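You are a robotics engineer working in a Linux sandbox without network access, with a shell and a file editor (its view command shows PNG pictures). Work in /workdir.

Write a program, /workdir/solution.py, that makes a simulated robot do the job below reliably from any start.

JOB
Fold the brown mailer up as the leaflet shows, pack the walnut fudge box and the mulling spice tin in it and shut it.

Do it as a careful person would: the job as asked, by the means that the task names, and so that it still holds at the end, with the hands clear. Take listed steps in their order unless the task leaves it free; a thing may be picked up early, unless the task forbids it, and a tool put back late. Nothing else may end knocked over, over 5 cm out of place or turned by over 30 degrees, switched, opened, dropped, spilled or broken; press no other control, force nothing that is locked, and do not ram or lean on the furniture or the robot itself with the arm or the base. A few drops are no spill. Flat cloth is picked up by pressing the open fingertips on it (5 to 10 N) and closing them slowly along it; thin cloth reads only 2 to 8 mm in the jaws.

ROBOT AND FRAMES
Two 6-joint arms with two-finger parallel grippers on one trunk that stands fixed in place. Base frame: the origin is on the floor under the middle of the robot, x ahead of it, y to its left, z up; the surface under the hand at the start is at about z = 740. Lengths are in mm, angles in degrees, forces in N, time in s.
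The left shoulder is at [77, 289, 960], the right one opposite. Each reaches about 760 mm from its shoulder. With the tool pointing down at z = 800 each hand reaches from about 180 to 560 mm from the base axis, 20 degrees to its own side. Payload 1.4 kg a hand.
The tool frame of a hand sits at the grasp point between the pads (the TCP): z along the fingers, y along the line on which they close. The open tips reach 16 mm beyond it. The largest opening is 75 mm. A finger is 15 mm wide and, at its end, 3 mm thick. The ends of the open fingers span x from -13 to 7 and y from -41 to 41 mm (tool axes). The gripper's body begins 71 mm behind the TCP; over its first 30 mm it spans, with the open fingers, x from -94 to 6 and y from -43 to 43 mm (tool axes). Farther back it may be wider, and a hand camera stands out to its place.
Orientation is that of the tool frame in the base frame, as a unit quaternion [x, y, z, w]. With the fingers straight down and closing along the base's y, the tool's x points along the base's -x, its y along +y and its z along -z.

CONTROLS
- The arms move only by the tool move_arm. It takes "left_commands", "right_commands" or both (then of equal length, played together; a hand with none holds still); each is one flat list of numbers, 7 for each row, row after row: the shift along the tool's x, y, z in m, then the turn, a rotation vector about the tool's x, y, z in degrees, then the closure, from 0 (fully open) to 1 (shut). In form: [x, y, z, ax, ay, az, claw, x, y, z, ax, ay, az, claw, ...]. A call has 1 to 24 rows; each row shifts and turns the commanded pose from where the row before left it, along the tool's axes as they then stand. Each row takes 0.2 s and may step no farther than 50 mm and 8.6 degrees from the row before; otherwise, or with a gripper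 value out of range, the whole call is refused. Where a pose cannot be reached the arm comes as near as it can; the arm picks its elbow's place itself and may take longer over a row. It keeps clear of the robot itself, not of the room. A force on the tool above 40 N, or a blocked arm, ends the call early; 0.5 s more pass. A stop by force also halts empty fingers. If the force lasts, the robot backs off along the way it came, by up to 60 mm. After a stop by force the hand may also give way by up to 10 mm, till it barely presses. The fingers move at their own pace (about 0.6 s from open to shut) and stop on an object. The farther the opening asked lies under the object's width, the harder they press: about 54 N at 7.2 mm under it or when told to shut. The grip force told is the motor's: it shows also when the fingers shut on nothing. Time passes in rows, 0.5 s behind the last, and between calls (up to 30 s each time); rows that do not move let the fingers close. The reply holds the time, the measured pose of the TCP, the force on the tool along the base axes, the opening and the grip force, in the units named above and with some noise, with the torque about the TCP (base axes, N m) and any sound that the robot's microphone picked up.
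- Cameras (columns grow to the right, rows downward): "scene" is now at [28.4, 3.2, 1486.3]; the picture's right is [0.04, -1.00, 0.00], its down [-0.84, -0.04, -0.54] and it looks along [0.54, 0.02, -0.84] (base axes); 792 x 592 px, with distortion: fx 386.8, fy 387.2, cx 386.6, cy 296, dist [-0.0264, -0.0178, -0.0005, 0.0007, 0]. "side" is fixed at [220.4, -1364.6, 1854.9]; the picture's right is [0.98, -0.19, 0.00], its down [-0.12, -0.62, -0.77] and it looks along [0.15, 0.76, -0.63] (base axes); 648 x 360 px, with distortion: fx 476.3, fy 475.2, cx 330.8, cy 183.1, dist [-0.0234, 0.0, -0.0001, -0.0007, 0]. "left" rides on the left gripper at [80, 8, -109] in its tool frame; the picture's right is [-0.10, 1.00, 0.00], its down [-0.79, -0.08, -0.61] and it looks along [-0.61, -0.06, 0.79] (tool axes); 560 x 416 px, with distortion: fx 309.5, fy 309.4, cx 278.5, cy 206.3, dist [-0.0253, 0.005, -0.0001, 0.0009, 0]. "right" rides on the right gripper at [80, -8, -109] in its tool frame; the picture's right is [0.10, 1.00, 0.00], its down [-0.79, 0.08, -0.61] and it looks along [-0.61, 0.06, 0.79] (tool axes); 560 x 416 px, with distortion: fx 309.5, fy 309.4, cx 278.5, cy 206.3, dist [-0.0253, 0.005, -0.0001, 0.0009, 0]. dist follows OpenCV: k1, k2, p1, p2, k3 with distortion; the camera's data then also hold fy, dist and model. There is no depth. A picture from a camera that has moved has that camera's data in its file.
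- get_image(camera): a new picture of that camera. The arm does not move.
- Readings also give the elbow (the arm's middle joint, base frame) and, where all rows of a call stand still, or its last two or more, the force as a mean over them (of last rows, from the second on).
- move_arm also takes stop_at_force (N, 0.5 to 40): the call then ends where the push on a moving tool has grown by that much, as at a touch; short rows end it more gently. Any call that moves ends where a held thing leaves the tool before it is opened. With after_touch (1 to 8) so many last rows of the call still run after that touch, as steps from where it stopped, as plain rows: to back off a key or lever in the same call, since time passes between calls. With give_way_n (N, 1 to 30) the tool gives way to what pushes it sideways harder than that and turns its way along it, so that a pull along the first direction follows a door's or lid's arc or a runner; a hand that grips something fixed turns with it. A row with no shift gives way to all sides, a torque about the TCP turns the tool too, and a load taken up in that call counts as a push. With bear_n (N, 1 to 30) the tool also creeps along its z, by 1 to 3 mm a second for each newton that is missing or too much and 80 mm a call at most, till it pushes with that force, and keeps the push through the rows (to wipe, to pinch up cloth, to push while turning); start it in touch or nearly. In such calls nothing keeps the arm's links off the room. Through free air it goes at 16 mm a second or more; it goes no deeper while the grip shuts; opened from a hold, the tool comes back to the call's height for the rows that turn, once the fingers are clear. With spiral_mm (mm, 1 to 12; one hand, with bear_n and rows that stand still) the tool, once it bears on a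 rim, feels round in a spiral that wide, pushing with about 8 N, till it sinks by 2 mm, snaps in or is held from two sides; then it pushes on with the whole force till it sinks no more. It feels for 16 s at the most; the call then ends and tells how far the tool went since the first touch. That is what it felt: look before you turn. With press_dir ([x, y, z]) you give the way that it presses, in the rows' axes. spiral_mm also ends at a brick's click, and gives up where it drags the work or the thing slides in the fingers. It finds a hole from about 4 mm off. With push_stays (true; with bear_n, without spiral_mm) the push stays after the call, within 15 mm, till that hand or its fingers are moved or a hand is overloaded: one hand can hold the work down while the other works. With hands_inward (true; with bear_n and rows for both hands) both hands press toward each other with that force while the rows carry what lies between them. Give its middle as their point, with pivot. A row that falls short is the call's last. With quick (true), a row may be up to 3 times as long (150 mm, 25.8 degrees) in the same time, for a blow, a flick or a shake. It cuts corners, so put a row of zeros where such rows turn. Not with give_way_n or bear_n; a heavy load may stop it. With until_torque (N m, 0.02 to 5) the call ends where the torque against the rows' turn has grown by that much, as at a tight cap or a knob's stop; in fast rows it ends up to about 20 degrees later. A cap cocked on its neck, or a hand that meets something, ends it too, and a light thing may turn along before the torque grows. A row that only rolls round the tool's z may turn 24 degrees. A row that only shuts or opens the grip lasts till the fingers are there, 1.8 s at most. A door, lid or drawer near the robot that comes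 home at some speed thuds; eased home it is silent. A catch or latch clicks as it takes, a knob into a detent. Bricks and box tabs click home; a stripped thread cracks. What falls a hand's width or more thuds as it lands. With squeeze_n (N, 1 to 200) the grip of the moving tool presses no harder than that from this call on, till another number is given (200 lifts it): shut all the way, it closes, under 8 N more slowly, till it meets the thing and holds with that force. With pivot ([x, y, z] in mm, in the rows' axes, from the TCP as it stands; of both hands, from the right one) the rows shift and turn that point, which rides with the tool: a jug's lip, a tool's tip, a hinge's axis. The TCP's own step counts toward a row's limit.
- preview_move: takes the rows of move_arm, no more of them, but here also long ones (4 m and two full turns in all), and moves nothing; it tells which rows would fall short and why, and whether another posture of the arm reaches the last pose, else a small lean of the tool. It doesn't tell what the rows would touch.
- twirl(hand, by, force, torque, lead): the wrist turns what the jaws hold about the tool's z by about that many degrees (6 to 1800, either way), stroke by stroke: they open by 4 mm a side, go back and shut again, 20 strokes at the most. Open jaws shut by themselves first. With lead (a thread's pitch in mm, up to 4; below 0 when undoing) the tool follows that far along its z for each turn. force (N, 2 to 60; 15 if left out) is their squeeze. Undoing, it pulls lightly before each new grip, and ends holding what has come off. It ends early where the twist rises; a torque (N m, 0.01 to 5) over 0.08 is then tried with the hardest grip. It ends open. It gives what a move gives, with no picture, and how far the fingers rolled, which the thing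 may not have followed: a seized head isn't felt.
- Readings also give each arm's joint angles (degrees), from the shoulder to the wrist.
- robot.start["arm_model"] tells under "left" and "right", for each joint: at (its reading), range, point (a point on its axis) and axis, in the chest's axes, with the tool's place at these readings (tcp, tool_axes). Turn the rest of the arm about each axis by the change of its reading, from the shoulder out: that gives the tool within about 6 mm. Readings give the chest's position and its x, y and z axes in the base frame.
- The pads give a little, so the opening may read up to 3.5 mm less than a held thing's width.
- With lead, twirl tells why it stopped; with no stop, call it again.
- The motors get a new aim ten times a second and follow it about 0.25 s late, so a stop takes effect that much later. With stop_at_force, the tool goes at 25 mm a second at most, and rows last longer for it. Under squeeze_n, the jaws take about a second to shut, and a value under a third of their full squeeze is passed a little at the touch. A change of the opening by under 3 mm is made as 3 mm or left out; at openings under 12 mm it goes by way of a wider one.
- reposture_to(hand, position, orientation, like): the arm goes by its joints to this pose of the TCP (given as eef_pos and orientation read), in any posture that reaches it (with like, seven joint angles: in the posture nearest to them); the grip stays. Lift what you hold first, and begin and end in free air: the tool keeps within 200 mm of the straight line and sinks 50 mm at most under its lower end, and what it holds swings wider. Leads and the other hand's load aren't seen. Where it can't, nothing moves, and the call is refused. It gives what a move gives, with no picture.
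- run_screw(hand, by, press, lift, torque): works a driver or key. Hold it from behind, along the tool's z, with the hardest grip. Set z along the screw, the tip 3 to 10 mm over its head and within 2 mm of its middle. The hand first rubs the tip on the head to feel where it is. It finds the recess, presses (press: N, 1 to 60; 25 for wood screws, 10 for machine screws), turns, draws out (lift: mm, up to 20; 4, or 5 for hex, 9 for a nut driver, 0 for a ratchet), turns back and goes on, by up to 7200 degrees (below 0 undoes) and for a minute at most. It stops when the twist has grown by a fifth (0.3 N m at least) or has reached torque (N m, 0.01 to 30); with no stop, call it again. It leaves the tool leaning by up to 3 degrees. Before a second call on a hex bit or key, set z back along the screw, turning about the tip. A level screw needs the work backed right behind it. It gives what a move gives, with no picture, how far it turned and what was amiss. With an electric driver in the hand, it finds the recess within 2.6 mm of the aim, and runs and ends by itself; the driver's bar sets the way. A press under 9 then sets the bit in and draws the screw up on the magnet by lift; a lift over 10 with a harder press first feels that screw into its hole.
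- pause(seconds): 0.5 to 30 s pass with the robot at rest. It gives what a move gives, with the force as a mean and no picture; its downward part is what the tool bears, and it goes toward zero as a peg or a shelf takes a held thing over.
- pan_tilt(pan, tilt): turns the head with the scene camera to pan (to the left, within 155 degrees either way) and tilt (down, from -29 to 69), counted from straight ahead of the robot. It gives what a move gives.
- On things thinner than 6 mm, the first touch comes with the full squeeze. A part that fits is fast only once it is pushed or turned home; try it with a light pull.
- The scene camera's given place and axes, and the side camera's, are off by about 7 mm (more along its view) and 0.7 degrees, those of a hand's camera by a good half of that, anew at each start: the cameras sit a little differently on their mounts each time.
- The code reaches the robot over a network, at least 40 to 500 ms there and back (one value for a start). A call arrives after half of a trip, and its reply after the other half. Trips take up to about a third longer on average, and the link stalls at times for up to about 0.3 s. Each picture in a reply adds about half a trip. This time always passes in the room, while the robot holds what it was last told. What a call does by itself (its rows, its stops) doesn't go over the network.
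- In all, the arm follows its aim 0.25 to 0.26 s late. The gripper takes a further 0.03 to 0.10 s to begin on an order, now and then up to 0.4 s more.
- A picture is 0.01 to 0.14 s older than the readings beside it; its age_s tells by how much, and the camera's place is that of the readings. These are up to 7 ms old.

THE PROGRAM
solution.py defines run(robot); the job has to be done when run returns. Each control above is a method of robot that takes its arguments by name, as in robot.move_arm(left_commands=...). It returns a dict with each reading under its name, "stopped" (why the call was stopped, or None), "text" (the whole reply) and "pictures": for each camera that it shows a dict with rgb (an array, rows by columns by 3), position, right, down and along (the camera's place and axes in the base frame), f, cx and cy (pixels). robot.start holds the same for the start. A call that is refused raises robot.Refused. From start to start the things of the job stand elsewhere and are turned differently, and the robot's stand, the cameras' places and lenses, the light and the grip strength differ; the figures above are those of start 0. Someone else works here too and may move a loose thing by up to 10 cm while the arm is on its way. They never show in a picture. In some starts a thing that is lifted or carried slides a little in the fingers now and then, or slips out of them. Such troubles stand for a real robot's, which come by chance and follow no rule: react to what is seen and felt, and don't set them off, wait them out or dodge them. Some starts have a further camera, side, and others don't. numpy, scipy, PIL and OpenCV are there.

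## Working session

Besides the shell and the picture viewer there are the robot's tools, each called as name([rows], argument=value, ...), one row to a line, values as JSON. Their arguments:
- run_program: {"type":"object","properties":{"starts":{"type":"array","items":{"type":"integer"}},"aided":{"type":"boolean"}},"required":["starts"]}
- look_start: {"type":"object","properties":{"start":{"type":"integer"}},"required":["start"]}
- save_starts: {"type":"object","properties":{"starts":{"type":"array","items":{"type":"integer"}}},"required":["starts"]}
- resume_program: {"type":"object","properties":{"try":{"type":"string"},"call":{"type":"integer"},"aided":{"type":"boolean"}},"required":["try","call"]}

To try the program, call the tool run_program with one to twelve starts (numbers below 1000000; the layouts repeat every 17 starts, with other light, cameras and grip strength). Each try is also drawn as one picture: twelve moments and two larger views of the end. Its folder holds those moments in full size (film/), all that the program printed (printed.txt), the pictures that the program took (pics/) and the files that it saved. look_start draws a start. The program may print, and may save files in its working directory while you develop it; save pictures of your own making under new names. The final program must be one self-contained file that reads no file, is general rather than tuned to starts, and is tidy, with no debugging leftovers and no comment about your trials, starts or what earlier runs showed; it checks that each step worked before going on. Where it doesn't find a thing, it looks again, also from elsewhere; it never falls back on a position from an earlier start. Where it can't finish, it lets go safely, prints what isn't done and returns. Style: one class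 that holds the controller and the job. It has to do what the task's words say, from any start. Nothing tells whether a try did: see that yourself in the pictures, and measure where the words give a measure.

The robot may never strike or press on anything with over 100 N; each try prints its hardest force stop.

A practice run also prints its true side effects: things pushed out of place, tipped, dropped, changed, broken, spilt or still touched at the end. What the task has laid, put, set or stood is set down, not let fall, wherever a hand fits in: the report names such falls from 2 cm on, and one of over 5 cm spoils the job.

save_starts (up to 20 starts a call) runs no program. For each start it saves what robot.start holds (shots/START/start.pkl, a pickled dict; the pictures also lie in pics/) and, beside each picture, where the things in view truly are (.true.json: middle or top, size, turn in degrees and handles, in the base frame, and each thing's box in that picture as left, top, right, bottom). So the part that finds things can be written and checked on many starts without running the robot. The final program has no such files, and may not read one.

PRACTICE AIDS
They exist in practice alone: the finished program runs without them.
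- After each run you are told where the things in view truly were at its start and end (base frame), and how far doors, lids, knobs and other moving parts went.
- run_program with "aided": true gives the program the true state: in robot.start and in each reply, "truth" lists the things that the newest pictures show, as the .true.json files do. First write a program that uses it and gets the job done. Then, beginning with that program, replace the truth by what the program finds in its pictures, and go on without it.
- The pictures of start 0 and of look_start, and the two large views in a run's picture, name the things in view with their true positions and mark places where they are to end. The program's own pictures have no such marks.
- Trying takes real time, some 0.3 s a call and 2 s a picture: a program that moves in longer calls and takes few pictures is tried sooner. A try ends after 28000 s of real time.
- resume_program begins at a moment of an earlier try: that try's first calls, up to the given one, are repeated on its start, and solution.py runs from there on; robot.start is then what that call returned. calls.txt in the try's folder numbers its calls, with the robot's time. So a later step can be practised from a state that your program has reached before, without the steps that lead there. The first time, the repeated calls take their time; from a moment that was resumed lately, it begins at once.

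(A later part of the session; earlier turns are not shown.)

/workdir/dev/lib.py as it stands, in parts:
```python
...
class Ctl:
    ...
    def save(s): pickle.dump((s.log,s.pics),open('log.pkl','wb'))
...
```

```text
truly, at the start (base frame, mm): brown mailer middle [371.0, -37.0, 741.0], turned -75.0 degrees; walnut fudge box middle [422.0, 274.0, 750.0], turned -93.0 degrees; brown mailer inside top [375.0, -36.0, 743.0], turned -75.0 degrees; mulling spice tin middle [411.0, -343.0, 749.0], turned -93.0 degrees; brown mailer left wall top middle [329.0, 123.0, 741.0], turned to 0.0 degrees (shut 90.0, open 0.0); brown mailer left outer wall middle [338.0, 89.0, 741.0], turned to -0.0 degrees (shut 90.0, open 0.0); brown mailer right front ear middle [315.0, -177.0, 741.0], turned to -0.0 degrees (shut 90.0, open 0.0); brown mailer left inner wall middle [320.0, 156.0, 741.0], turned to 0.0 degrees (shut 90.0, open 0.0); brown mailer right outer wall middle [404.0, -163.0, 741.0], turned to -0.0 degrees (shut 90.0, open 0.0); brown mailer right wall top middle [413.0, -196.0, 741.0], turned to 0.0 degrees (shut 90.0, open 0.0); brown mailer left front ear middle [254.0, 58.0, 741.0], turned to -0.0 degrees (shut 90.0, open 0.0); brown mailer right inner wall middle [422.0, -229.0, 741.0], turned to 0.0 degrees (shut 90.0, open 0.0); brown mailer left back ear middle [426.0, 103.0, 741.0], turned to 0.0 degrees (shut 90.0, open 0.0); brown mailer front wall middle [284.0, -60.0, 741.0], turned to 0.0 degrees (shut 90.0, open 0.0); brown mailer right back ear middle [488.0, -131.0, 741.0], turned to 0.0 degrees (shut 90.0, open 0.0); brown mailer back wall middle [458.0, -14.0, 741.0], turned to -0.0 degrees (shut 90.0, open 0.0)
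truly, at the end (base frame, mm): brown mailer middle [394.0, -10.0, 741.0], turned -91.0 degrees; walnut fudge box middle [403.0, -9.0, 753.0], turned 89.0 degrees; brown mailer inside top [398.0, -10.0, 743.0], turned -91.0 degrees; mulling spice tin middle [404.0, -12.0, 772.0], turned -90.0 degrees; brown mailer right wall top middle [392.0, -105.0, 804.0], turned to 91.0 degrees (shut 90.0, open 0.0); brown mailer left wall top middle [396.0, 85.0, 804.0], turned to 92.8 degrees (shut 90.0, open 0.0); brown mailer left front ear middle [362.0, 86.0, 772.0], turned to 89.5 degrees (shut 90.0, open 0.0); brown mailer right front ear middle [359.0, -104.0, 772.0], turned to 89.5 degrees (shut 90.0, open 0.0); brown mailer right outer wall middle [392.0, -108.0, 773.0], turned to 89.6 degrees (shut 90.0, open 0.0); brown mailer left outer wall middle [396.0, 89.0, 773.0], turned to 89.6 degrees (shut 90.0, open 0.0); brown mailer right inner wall middle [392.0, -101.0, 773.0], turned to 88.4 degrees (shut 90.0, open 0.0); brown mailer left inner wall middle [396.0, 82.0, 773.0], turned to 86.6 degrees (shut 90.0, open 0.0); brown mailer left lid wing middle [396.0, 75.0, 779.0], turned to 95.4 degrees (shut 90.0, open 0.0); brown mailer right lid wing middle [393.0, -94.0, 779.0], turned to 97.3 degrees (shut 90.0, open 0.0); brown mailer left back ear middle [428.0, 85.0, 771.0], turned to 89.5 degrees (shut 90.0, open 0.0); teal t-shirt middle [606.0, -629.0, 774.0], its own corners (two of the hem, then the upper outer ends) [[606.0, -698.0, 742.0], [607.0, -641.0, 741.0], [700.0, -601.0, 741.0], [525.0, -688.0, 745.0]], the middle of its top edge [612.0, -538.0, 741.0], 21% lying open
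truly, parts that move: brown mailer left wall top turns from 90 (shut) to 0 (open) degrees: 0 at the start, 0 to 99.4 on the way, 92.8 at the end; brown mailer left outer wall turns from 90 (shut) to 0 (open) degrees: -0 at the start, -4.9 to 90.4 on the way, 89.6 at the end; brown mailer right front ear turns from 90 (shut) to 0 (open) degrees: -0 at the start, -11.5 to 160.6 on the way, 89.5 at the end; brown mailer left inner wall turns from 90 (shut) to 0 (open) degrees: 0 at the start, 0 to 104.2 on the way, 86.6 at the end; brown mailer right outer wall turns from 90 (shut) to 0 (open) degrees: -0 at the start, -1.3 to 90.5 on the way, 89.6 at the end; brown mailer right wall top turns from 90 (shut) to 0 (open) degrees: 0 at the start, 0 to 92 on the way, 91 at the end; brown mailer left front ear turns from 90 (shut) to 0 (open) degrees: -0 at the start, -14.1 to 158.3 on the way, 89.5 at the end; brown mailer right inner wall turns from 90 (shut) to 0 (open) degrees: 0 at the start, 0 to 108 on the way, 88.4 at the end
The mailer is folded, packed and shut.

start 154: the program ran to its end; ended at 1238 s after 540 calls; force stops 0; side effects: none; picture: runs/100_start154/film.png
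truly, at the start (base frame, mm): brown mailer middle [370.0, 121.0, 741.0], turned -83.0 degrees; walnut fudge box middle [399.0, 478.0, 750.0], turned -88.0 degrees; brown mailer inside top [374.0, 121.0, 743.0], turned -83.0 degrees; mulling spice tin middle [443.0, -190.0, 749.0], turned -102.0 degrees; brown mailer right front ear middle [297.0, -10.0, 741.0], turned to -0.0 degrees (shut 90.0, open 0.0); brown mailer right outer wall middle [387.0, -8.0, 741.0], turned to -0.0 degrees (shut 90.0, open 0.0); brown mailer right wall top middle [391.0, -43.0, 741.0], turned to 0.0 degrees (shut 90.0, open 0.0); brown mailer right inner wall middle [395.0, -77.0, 741.0], turned to 0.0 degrees (shut 90.0, open 0.0); brown mailer front wall middle [281.0, 110.0, 741.0], turned to 0.0 degrees (shut 90.0, open 0.0); brown mailer left outer wall middle [354.0, 250.0, 741.0], turned to -0.0 degrees (shut 90.0, open 0.0); brown mailer left front ear middle [267.0, 230.0, 741.0], turned to -0.0 degrees (shut 90.0, open 0.0); brown mailer left wall top middle [350.0, 285.0, 741.0], turned to 0.0 degrees (shut 90.0, open 0.0); brown mailer left inner wall middle [345.0, 319.0, 741.0], turned to 0.0 degrees (shut 90.0, open 0.0); brown mailer left back ear middle [444.0, 252.0, 741.0], turned to 0.0 degrees (shut 90.0, open 0.0); brown mailer right back ear middle [474.0, 12.0, 741.0], turned to 0.0 degrees (shut 90.0, open 0.0); brown mailer back wall middle [460.0, 132.0, 741.0], turned to -0.0 degrees (shut 90.0, open 0.0)
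truly, at the end (base frame, mm): brown mailer middle [400.0, -4.0, 741.0], turned -90.0 degrees; walnut fudge box middle [412.0, 0.0, 753.0], turned 90.0 degrees; brown mailer inside top [404.0, -4.0, 743.0], turned -90.0 degrees; mulling spice tin middle [412.0, -3.0, 772.0], turned -89.0 degrees; teal t-shirt middle [606.0, -429.0, 774.0], its own corners (two of the hem, then the upper outer ends) [[607.0, -498.0, 742.0], [607.0, -441.0, 741.0], [700.0, -401.0, 741.0], [525.0, -488.0, 745.0]], the middle of its top edge [612.0, -338.0, 741.0], 21% lying open; brown mailer left wall top middle [400.0, 91.0, 805.0], turned to 89.0 degrees (shut 90.0, open 0.0); brown mailer right wall top middle [400.0, -99.0, 805.0], turned to 90.4 degrees (shut 90.0, open 0.0); brown mailer left front ear middle [367.0, 91.0, 772.0], turned to 89.5 degrees (shut 90.0, open 0.0); brown mailer right front ear middle [367.0, -99.0, 772.0], turned to 89.5 degrees (shut 90.0, open 0.0); brown mailer right outer wall middle [400.0, -102.0, 773.0], turned to 89.6 degrees (shut 90.0, open 0.0); brown mailer left outer wall middle [400.0, 95.0, 773.0], turned to 89.6 degrees (shut 90.0, open 0.0); brown mailer left inner wall middle [400.0, 88.0, 774.0], turned to 90.3 degrees (shut 90.0, open 0.0); brown mailer right inner wall middle [400.0, -95.0, 773.0], turned to 89.0 degrees (shut 90.0, open 0.0); brown mailer right lid wing middle [401.0, -89.0, 779.0], turned to 95.5 degrees (shut 90.0, open 0.0); brown mailer left lid wing middle [401.0, 81.0, 779.0], turned to 95.8 degrees (shut 90.0, open 0.0); brown mailer right back ear middle [432.0, -99.0, 771.0], turned to 89.5 degrees (shut 90.0, open 0.0)
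truly, parts that move: brown mailer right front ear turns from 90 (shut) to 0 (open) degrees: -0 at the start, -9.6 to 159.1 on the way, 89.5 at the end; brown mailer right outer wall turns from 90 (shut) to 0 (open) degrees: -0 at the start, -0 to 90.5 on the way, 89.6 at the end; brown mailer right wall top turns from 90 (shut) to 0 (open) degrees: 0 at the start, 0 to 91.5 on the way, 90.4 at the end; brown mailer right inner wall turns from 90 (shut) to 0 (open) degrees: 0 at the start, 0 to 110.8 on the way, 89 at the end; brown mailer front wall turns from 90 (shut) to 0 (open) degrees: 0 at the start, 0 to 140.9 on the way, 89.4 at the end; brown mailer left outer wall turns from 90 (shut) to 0 (open) degrees: -0 at the start, -0.1 to 90.4 on the way, 89.6 at the end; brown mailer left front ear turns from 90 (shut) to 0 (open) degrees: -0 at the start, -12.3 to 156.8 on the way, 89.5 at the end; brown mailer left wall top turns from 90 (shut) to 0 (open) degrees: 0 at the start, 0 to 99.4 on the way, 89 at the end
The mailer is folded, packed and shut.
```

```bash
cd /workdir; cmp solution.py tmp/solution_100.py && cmp solution.py runs/100_start154/solution.py && echo same
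python3 - <<'E'
from PIL import Image, ImageDraw
import glob
W,H=230,190
M=Image.new('RGB',(W*6,H*4))
for k,s in enumerate(range(143,155)):
    fs=sorted(glob.glob(f'runs/100_start{s}/pics/*_scene.png'))
    # last picture with the lid still open (before the last approach), and the last one
    for r,f in enumerate((fs[-3],fs[-1])):
        im=Image.open(f).convert('RGB').crop((310,190,540,380)); ImageDraw.Draw(im).text((3,3),f"{s} {f.split('/')[-1][:3]}",fill=(255,0,0))
        M.paste(im,((k%6)*W,((k//6)*2+r)*H))
M.save('tmp/end100.png')
E
```

```text
same
```

View /workdir/tmp/end100.png

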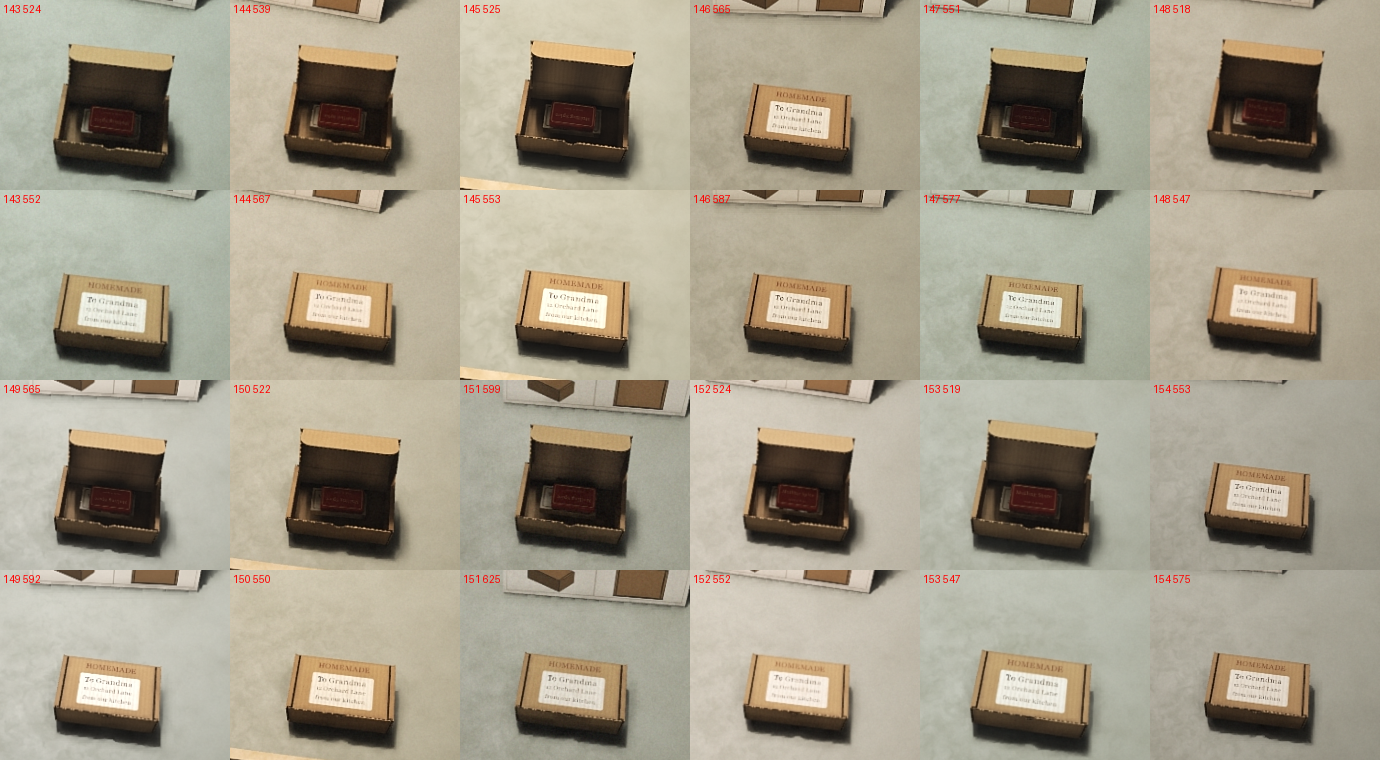

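```bash
cd /workdir; sed -n '/def pinch_key\|def wall_key\|def edge_key/,$p' src/5_fold.py | head -150; grep -n "def " src/5_fold.py
```

```text
4:    def pinch(self, hand, end, roll, width, pin=47, ask=None, lift=-.5, force=19.5, lean=30, v=118):
13:    def lift_wall(self, wall):
17:        def keys(hands, *stages):
21:        def finger(hand, way):
25:        def land(hands):
29:        def grip(hands, roll, ask):
33:        def holders():
36:        def loosen(hands, roll):
73:    def raise_wall(self, wall):
77:        def key(hand, roll, width, **options):
80:        def regrip(hand):
86:        def release(hands):
132:    def crease_front(self, hand):
134:        def key(angle, gap=0., force=0.):
151:    def wall_stands(self, wall):
```

```bash
cd /workdir; cat src/5_fold.py | grep -v "self.dbg"
```

```text
    # ---------------------------------------------------------------- folding

    def pinch(self, hand, end, roll, width, pin=47, ask=None, lift=-.5, force=19.5, lean=30, v=118):
        """The waypoint with one fingertip pressed down inside a wall's crease, and the other beyond that wall.

        The end is 1 for the back wall and -1 for the front wall; the hand rolls about the pressed tip."""
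        tip = np.array([5, -end * (width / 2 + 1.2), 16])
        goal = self.spot(hand, [pin * end, v, CARD + lift], ry(-end * roll) @ rx(-lean) @ rz(-90) @ DOWN, tip)
        lever = goal[:3, :3] @ (tip * [1, hand, 0]) * (1 if roll > -1 else .75)
        return Key(goal, width if ask is None else ask, wrench([0, 0, force], lever))

    def lift_wall(self, wall):
        """Pinch a wall's edge off the table, take a deeper hold of it hand by hand, and roll it half way up.

        While it lies low, the jaws never shut so far that the inner fingertip could slide past the crease."""
        def keys(hands, *stages):
            return {hand: [self.pinch(hand, end, roll, width, pin + aim[hand] + on, v=116 if end > 0 else 84, **options)
                           for roll, width, on, options in stages] for hand in hands}

        def finger(hand, way):
            tip = [5, way * end * hand * self.opening(hand) / 2, 16]
            return end * place(inverse(self.box) @ self.where(hand), tip)[0]

        def land(hands):
            self.move(keys(hands, (2, OPEN, 0, dict(free, lift=1)), (2, OPEN, 0, {})), 3)

        def grip(hands, roll, ask):
            self.move(keys(hands, *[(roll, OPEN, 0, {})] * 2, *[(roll, 69, -2, dict(ask=ask))] * 5), 4, squeeze_n=5)

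        def holders():
            return [hand for hand in NAME if self.squeeze(hand) > 1.5]

        def loosen(hands, roll):
            self.move(keys(hands, (roll, 70, 1, dict(ask=OPEN, force=8)), (roll, OPEN, 0, dict(free, lift=0)),
                           (min(roll, 8), OPEN, 0, dict(free, lift=5)), (2, OPEN, 0, dict(free, lift=5))),
                      8, squeeze_n=20)

        end = 1 if wall == 'back' else -1
        edge, free, aim = 118 if end > 0 else 121.5, dict(force=0), dict.fromkeys(NAME, 0.)
        shut, risen = edge - 57.5, self.folds[wall, 0] > 15
        for shift, roll in (0, -3), (0, -3), (2.5, -4), (-2.5, -2.2), (4, -3), (-4, -3), (0, -4), (0, -1.5):
            pin = edge - 69.5 + shift
            land(NAME)
            off = {hand: finger(hand, -1) - 1.2 - pin for hand in NAME}
            if risen or max(map(abs, off.values())) < 4:
                ask = shut - 5 * risen
                grip(NAME, roll, ask)
                self.move(keys(NAME, (4, 67, 1, dict(ask=ask)), (13, 65, 2, dict(ask=ask))), 5)
                for hand in sorted(NAME, key=self.squeeze):
                    if -hand in holders():
                        loosen([hand], 13)
                        land([hand])
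                    if -hand in holders():
                        grip([hand], 0, shut - 2 - 10 * risen)
                if holders() == list(NAME):
                    reach = np.mean([finger(hand, 1) - 59 for hand in NAME]) / (edge - 59)
                    top = np.clip(58 - np.degrees(np.arccos(min(reach, .94))), 10, 38 if end > 0 else 33)
                    self.move(keys(NAME, (top / 2, 64, 2, dict(ask=shut - 3)), (top, 61, 3, dict(ask=48, lean=38))),
                              6, squeeze_n=7)
                    if holders():
                        self.folds[wall, 0] = top + 15
                        return
            loosen(NAME, 6)
            self.refit()
            aim = {hand: aim[hand] - np.clip(off[hand], -5, 5) for hand in NAME}
        raise Stuck('a wall does not come off the table')

    def raise_wall(self, wall):
        """Bend the back or front wall well past upright by its ears, so that it stays standing when let go."""
        end = 1 if wall == 'back' else -1

        def key(hand, roll, width, **options):
            return self.pinch(hand, end, roll, width, **{**dict(pin=52, lean=45, force=14), **options})

        def regrip(hand):
            loose = self.key[hand]._replace(width=OPEN, force=(0, 0, 6))
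            self.move({hand: [loose, loose, key(hand, 20, 70, force=0, lift=3), key(hand, 5, 66, force=0, lift=2),
                              key(hand, 2, 62), key(hand, 1, 50), *[key(hand, 0, 42)] * 3]}, 9, squeeze_n=20)

        def release(hands):
            self.move({hand: [key(hand, min(roll, 44), 30), key(hand, min(roll, 42), 50),
                              key(hand, 38, 66, force=0, lift=0), key(hand, 38, 66, force=0, lift=7, pin=pin)]
                       for hand in hands}, 2.5 if LEFT in hands else 6)
            self.move({hand: key(hand, 38, 66, force=0, lift=20, v=190, pin=pin) for hand in hands}, 20)

        if wall == 'front':
            self.bench = self.home @ pose([-20, 0, 0])
        if self.folds['front', 0] < 15 and (apart(self.box, self.bench) > 45 or (self.bench - self.box)[0, 3] > 28):
            self.slide()
            self.park()
            self.survey()
        if self.folds[wall, 0] < 15:
            self.approach({hand: [key(hand, 2, OPEN, force=0, lift=lift, pin=50, lean=30, v=116 if end > 0 else 84)
                                  for lift in (70, 10)] for hand in NAME})
        else:
            self.approach({hand: [key(hand, 20, OPEN, force=0, lift=lift, v=215) for lift in (80, 22)]
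                           for hand in NAME})
            self.move({hand: [key(hand, 20, OPEN, force=0, lift=lift) for lift in (16, 6)] for hand in NAME}, 12)
        if self.folds[wall, 0] < 45:
            self.lift_wall(wall)
        most, width, pin = (50, 11, 50) if end > 0 else (45, 8, 42)
        roll = next((roll for roll in range(most, 38, -2)
                     if all(self.reaches(hand, [key(hand, roll, width).pose], 5) for hand in NAME)), 38)
        for _ in range(3):
            self.refit()
            for hand in sorted(NAME, key=self.squeeze):
                regrip(hand)
            if max(map(self.opening, NAME)) < 50:
                self.move({hand: [key(hand, 8, 28), key(hand, roll, width, lift=-1.5)] for hand in NAME}, 7)
                break
            self.move({hand: key(hand, 34, self.opening(hand), ask=42) for hand in NAME}, 7)
        if max(map(self.opening, NAME)) > 25:
            release(NAME)
            raise Stuck('the jaws have jammed on an ear')
        if end > 0:
            self.robot.pause(seconds=9)
            release(NAME)
        else:
            release([RIGHT])
            self.crease_front(RIGHT)
            release([LEFT])

    def crease_front(self, hand):
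        """Press the bent front wall down as far as its ears allow, so that it stays all but upright."""
        def key(angle, gap=0., force=0.):
            point = np.array([-59, 35, CARD / 2]) + ry(angle) @ [-54, 0, 0]
            touch = self.against(hand, 'front', dict(front=angle), point, rx(-20) @ rz(-90) @ DOWN,
                                 ry(angle) @ [0, 0, -1], gap)
            return touch._replace(force=self.box[:3, :3] @ [-min(force, 8), 0, force])

        self.travel({hand: [Key(raised(self.key[hand].pose, 50), 0), raised(key(110, 5).pose, 50)]})
        self.move({hand: [key(110, 5), key(120, 1), key(130, 0, 3), key(137, 0, 8), key(143, 0, 19)]}, 8)
        self.robot.pause(seconds=9)
        pressed = self.where(hand)
        self.move({hand: [Key(pressed, force=(0, 0, 4)), pressed @ pose([0, 0, -15])]}, 4)
        self.move({hand: pressed @ pose([0, 0, -95])}, 20)

    def wall_stands(self, wall):
        angles = [65, *range(0, 91, 10)] if wall == 'back' else [81, *range(0, 60, 10), *range(60, 100, 3)]
        self.survey([{(wall, 0): angle} for angle in angles])
        if wall == 'back':
            return self.folds[wall, 0] > 50
        self.folds[wall, 0] += 5 * (self.folds[wall, 0] > 30)
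        return self.folds[wall, 0] > 76
```

```bash
cd /workdir; for r in 100_start149 088_start131; do echo $r; python3 - $r <<'E'
import sys
L=[l.split() for l in open(f'runs/{sys.argv[1]}/calls.txt') if l[0].isdigit()]
out=[];t0=0
for n,t,_,name in (l[:4] for l in L):
    t=float(t)
    if 85<=int(n)<=205: out.append((f'[{n}]' if name!='move_arm' else '')+{'move_arm':f'{t-t0:.1f}','get_image':'IMG','reposture_to':'rp','pause':'PAUSE'}.get(name,name))
    t0=t
print(' '.join(out))
E
done; sed -n '/^## raise the back/,/^## raise the front/p' runs/089_start131/log.txt | cut -c1-210
```

```text
100_start149
3.8 [86]rp [87]IMG 3.5 [89]rp [90]IMG 6.4 4.3 [93]rp [94]IMG 6.6 [96]rp 2.0 1.7 2.3 [100]rp 1.9 1.9 1.7 [104]rp 1.9 1.8 3.6 [108]rp [109]rp [110]IMG [111]IMG [112]IMG [113]IMG 6.8 [115]rp [116]rp [117]IMG [118]IMG 2.0 1.2 1.5 3.5 1.3 4.4 [125]rp [126]rp 1.7 1.7 1.5 2.0 [131]rp [132]rp [133]IMG [134]IMG [135]IMG 6.0 [137]rp [138]rp [139]IMG 6.2 2.2 2.7 3.7 [144]rp [145]rp [146]IMG 5.9 [148]rp [149]rp [150]IMG 3.3 2.7 2.5 2.1 2.1 1.9 [157]IMG 2.8 2.9 2.5 1.9 [162]IMG 3.0 2.9 2.1 2.0 [167]IMG 3.0 2.8 2.0 2.1 1.9 2.9 2.2 1.9 2.5 2.9 [178]IMG 5.1 4.3 2.7 1.8 1.9 1.5 2.5 2.0 1.5 4.8 [189]rp 4.8 [191]rp [192]IMG [193]IMG 5.6 [195]rp [196]rp [197]IMG 5.5 2.3 2.9 3.8 [202]rp [203]rp [204]IMG 5.9
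088_start131
[85]rp [86]IMG 2.6 [88]rp [89]IMG 2.6 [91]rp [92]IMG 4.4 [94]rp [95]IMG 6.0 0.8 [98]rp 1.7 1.4 1.7 [102]rp 1.6 1.5 2.5 [106]rp 1.7 1.6 4.2 [110]rp [111]IMG [112]IMG [113]IMG [114]IMG 4.0 [116]rp [117]IMG 1.5 0.8 1.3 3.0 1.0 2.9 [124]rp 1.4 1.8 1.2 1.7 [129]rp [130]IMG [131]IMG [132]IMG 5.3 [134]rp [135]rp [136]IMG 6.0 3.4 1.9 2.4 3.2 [142]rp [143]rp [144]IMG 5.1 [146]rp [147]rp [148]IMG 2.5 2.5 1.6 1.8 1.6 2.3 1.8 1.6 2.2 3.2 [159]IMG 4.8 3.8 3.5 1.7 1.1 1.2 [166]PAUSE 4.1 1.6 4.9 [170]rp [171]rp [172]IMG 5.5 [174]rp [175]rp [176]IMG 2.5 2.4 1.4 1.7 1.2 2.5 1.7 1.2 3.8 [186]rp 4.0 [188]rp [189]IMG 6.8 [191]rp [192]rp [193]IMG 2.5 2.5 2.1 1.9 1.6 2.2 1.9 1.6 2.7 3.0 [204]IMG 4.6
## raise the back wall
153 landed  | l[126,116,6.7]/[49,117,3.2] F[2,0,19] w75 g0 r[50,-114,2.7]/[127,-114,5.9] F[1,-2,23] w75 g0
154 gripped box[375, 12, 1, 0] lbe=2 | l[119,117,1.1]/[51,117,2.9] F[1,1,20] w65 g15 r[51,-115,3.1]/[120,-115,1.1] F[3,-1,21] w67 g5
155 up bw=14 lbe=9 rbe=7 | l[118,116,19.9]/[57,115,3.8] F[3,1,16] w61 g9 r[57,-114,4.4]/[119,-114,20.3] F[1,-1,18] w61 g6
157 landed rbe=0 | r[48,-115,3.5]/[125,-115,6.7] F[2,-1,22] w75 g0
158 gripped  | r[51,-113,3.4]/[119,-114,4.4] F[0,-1,19] w66 g12
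160 landed lbe=-0 rbe=7 | l[124,115,6.2]/[47,115,2.9] F[2,1,19] w75 g0
161 gripped  | l[120,116,3.3]/[47,116,2.6] F[3,0,19] w70 g8
162 top 38 box[368, 11, 2, 0] bw=53 rbe=1 | l[106,116,40.1]/[61,117,4.8] F[5,-3,7] w54 g7 r[60,-116,5.1]/[104,-116,41.5] F[4,2,13] w55 g6
   refit 0.61 shift [-4.2 -0.6  0.8] off[ 0.3  1.  -0.2]
164 regrip box[371, 10, 4, 0] bw=51 lid=-2 rbe=9 | l[105,115,39.0]/[60,117,4.4] F[4,-2,12] w54 g7 r[51,-117,3.9]/[96,-118,4.9] F[4,-1,12] w42 g1
165 regrip box[372, 12, 2, 0] bw=48 lbe=17 llw=-3 rbe=4 | l[96,118,4.0]/[50,117,3.7] F[3,2,12] w44 g4 r[55,-117,3.8]/[100,-118,4.6] F[0,0,12] w42 g0
166 over 48 box[370, 12, 1, 1] bw=128 lbe=10 llw=-12 low=-6 lwt=5 rbe=-2 rlw=-24 | l[58,118,16.0]/[49,117,6.2] F[3,0,13] w11 g0 r[54,-116,4.9]/[63,-116,14.6] F[4,1,8] w10 g0
168 loose bw=68 lbe=6 llw=-5 low=0 lwt=1 rbe=2 rlw=-11 | l[101,120,51.8]/[47,119,9.1] F[1,0,-2] w66 g0 r[50,-116,10.1]/[104,-115,52.2] F[1,0,-2] w66 g0
173 true  survey 0.90 off[0.2 1.4 0.2] back=70
== 5: call 174 t=297.0 cpu=25
## raise the front wall
```

```bash
cd /workdir && cmp solution.py tmp/solution_100.py && echo same && wc -l solution.py && python3 -m py_compile solution.py && echo compiles && grep -nEi "open\(|truth|pickle|imwrite|np\.save|np\.load|debug|TODO|trial|start [0-9]" solution.py | head -30; grep -nE "^(class|def) " solution.py
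```

```text
same
1656 solution.py
compiles
71:class Stuck(Exception):
75:def unit(v):
79:def turn(vector):
84:def turn_of(matrix):
91:def rx(angle):
95:def ry(angle):
99:def rz(angle):
103:def pose(point, axes=np.eye(3)):
109:def inverse(matrix):
113:def place(matrix, points):
117:def twist(six):
122:def twist_of(matrix):
126:def nearest_rotation(matrix):
131:def wrench(force, lever=(0, 0, 0)):
136:def on_table(x, y, yaw=0.):
140:def grid(*axes):
144:def raised(matrix, height):
148:def panel_frames(folds):
159:def panel_corners(name, side):
164:def panels_met(eye, points, folds):
177:def on_panels(folds, numbers, points):
183:def silhouette(eye, folds, spacing):
204:def finger_surface(width):
212:def within(corners, points):
219:def apart(a, b):
225:def side_folds(side, outer, top, inner):
232:class MailerJob:
1655:def run(robot):
```

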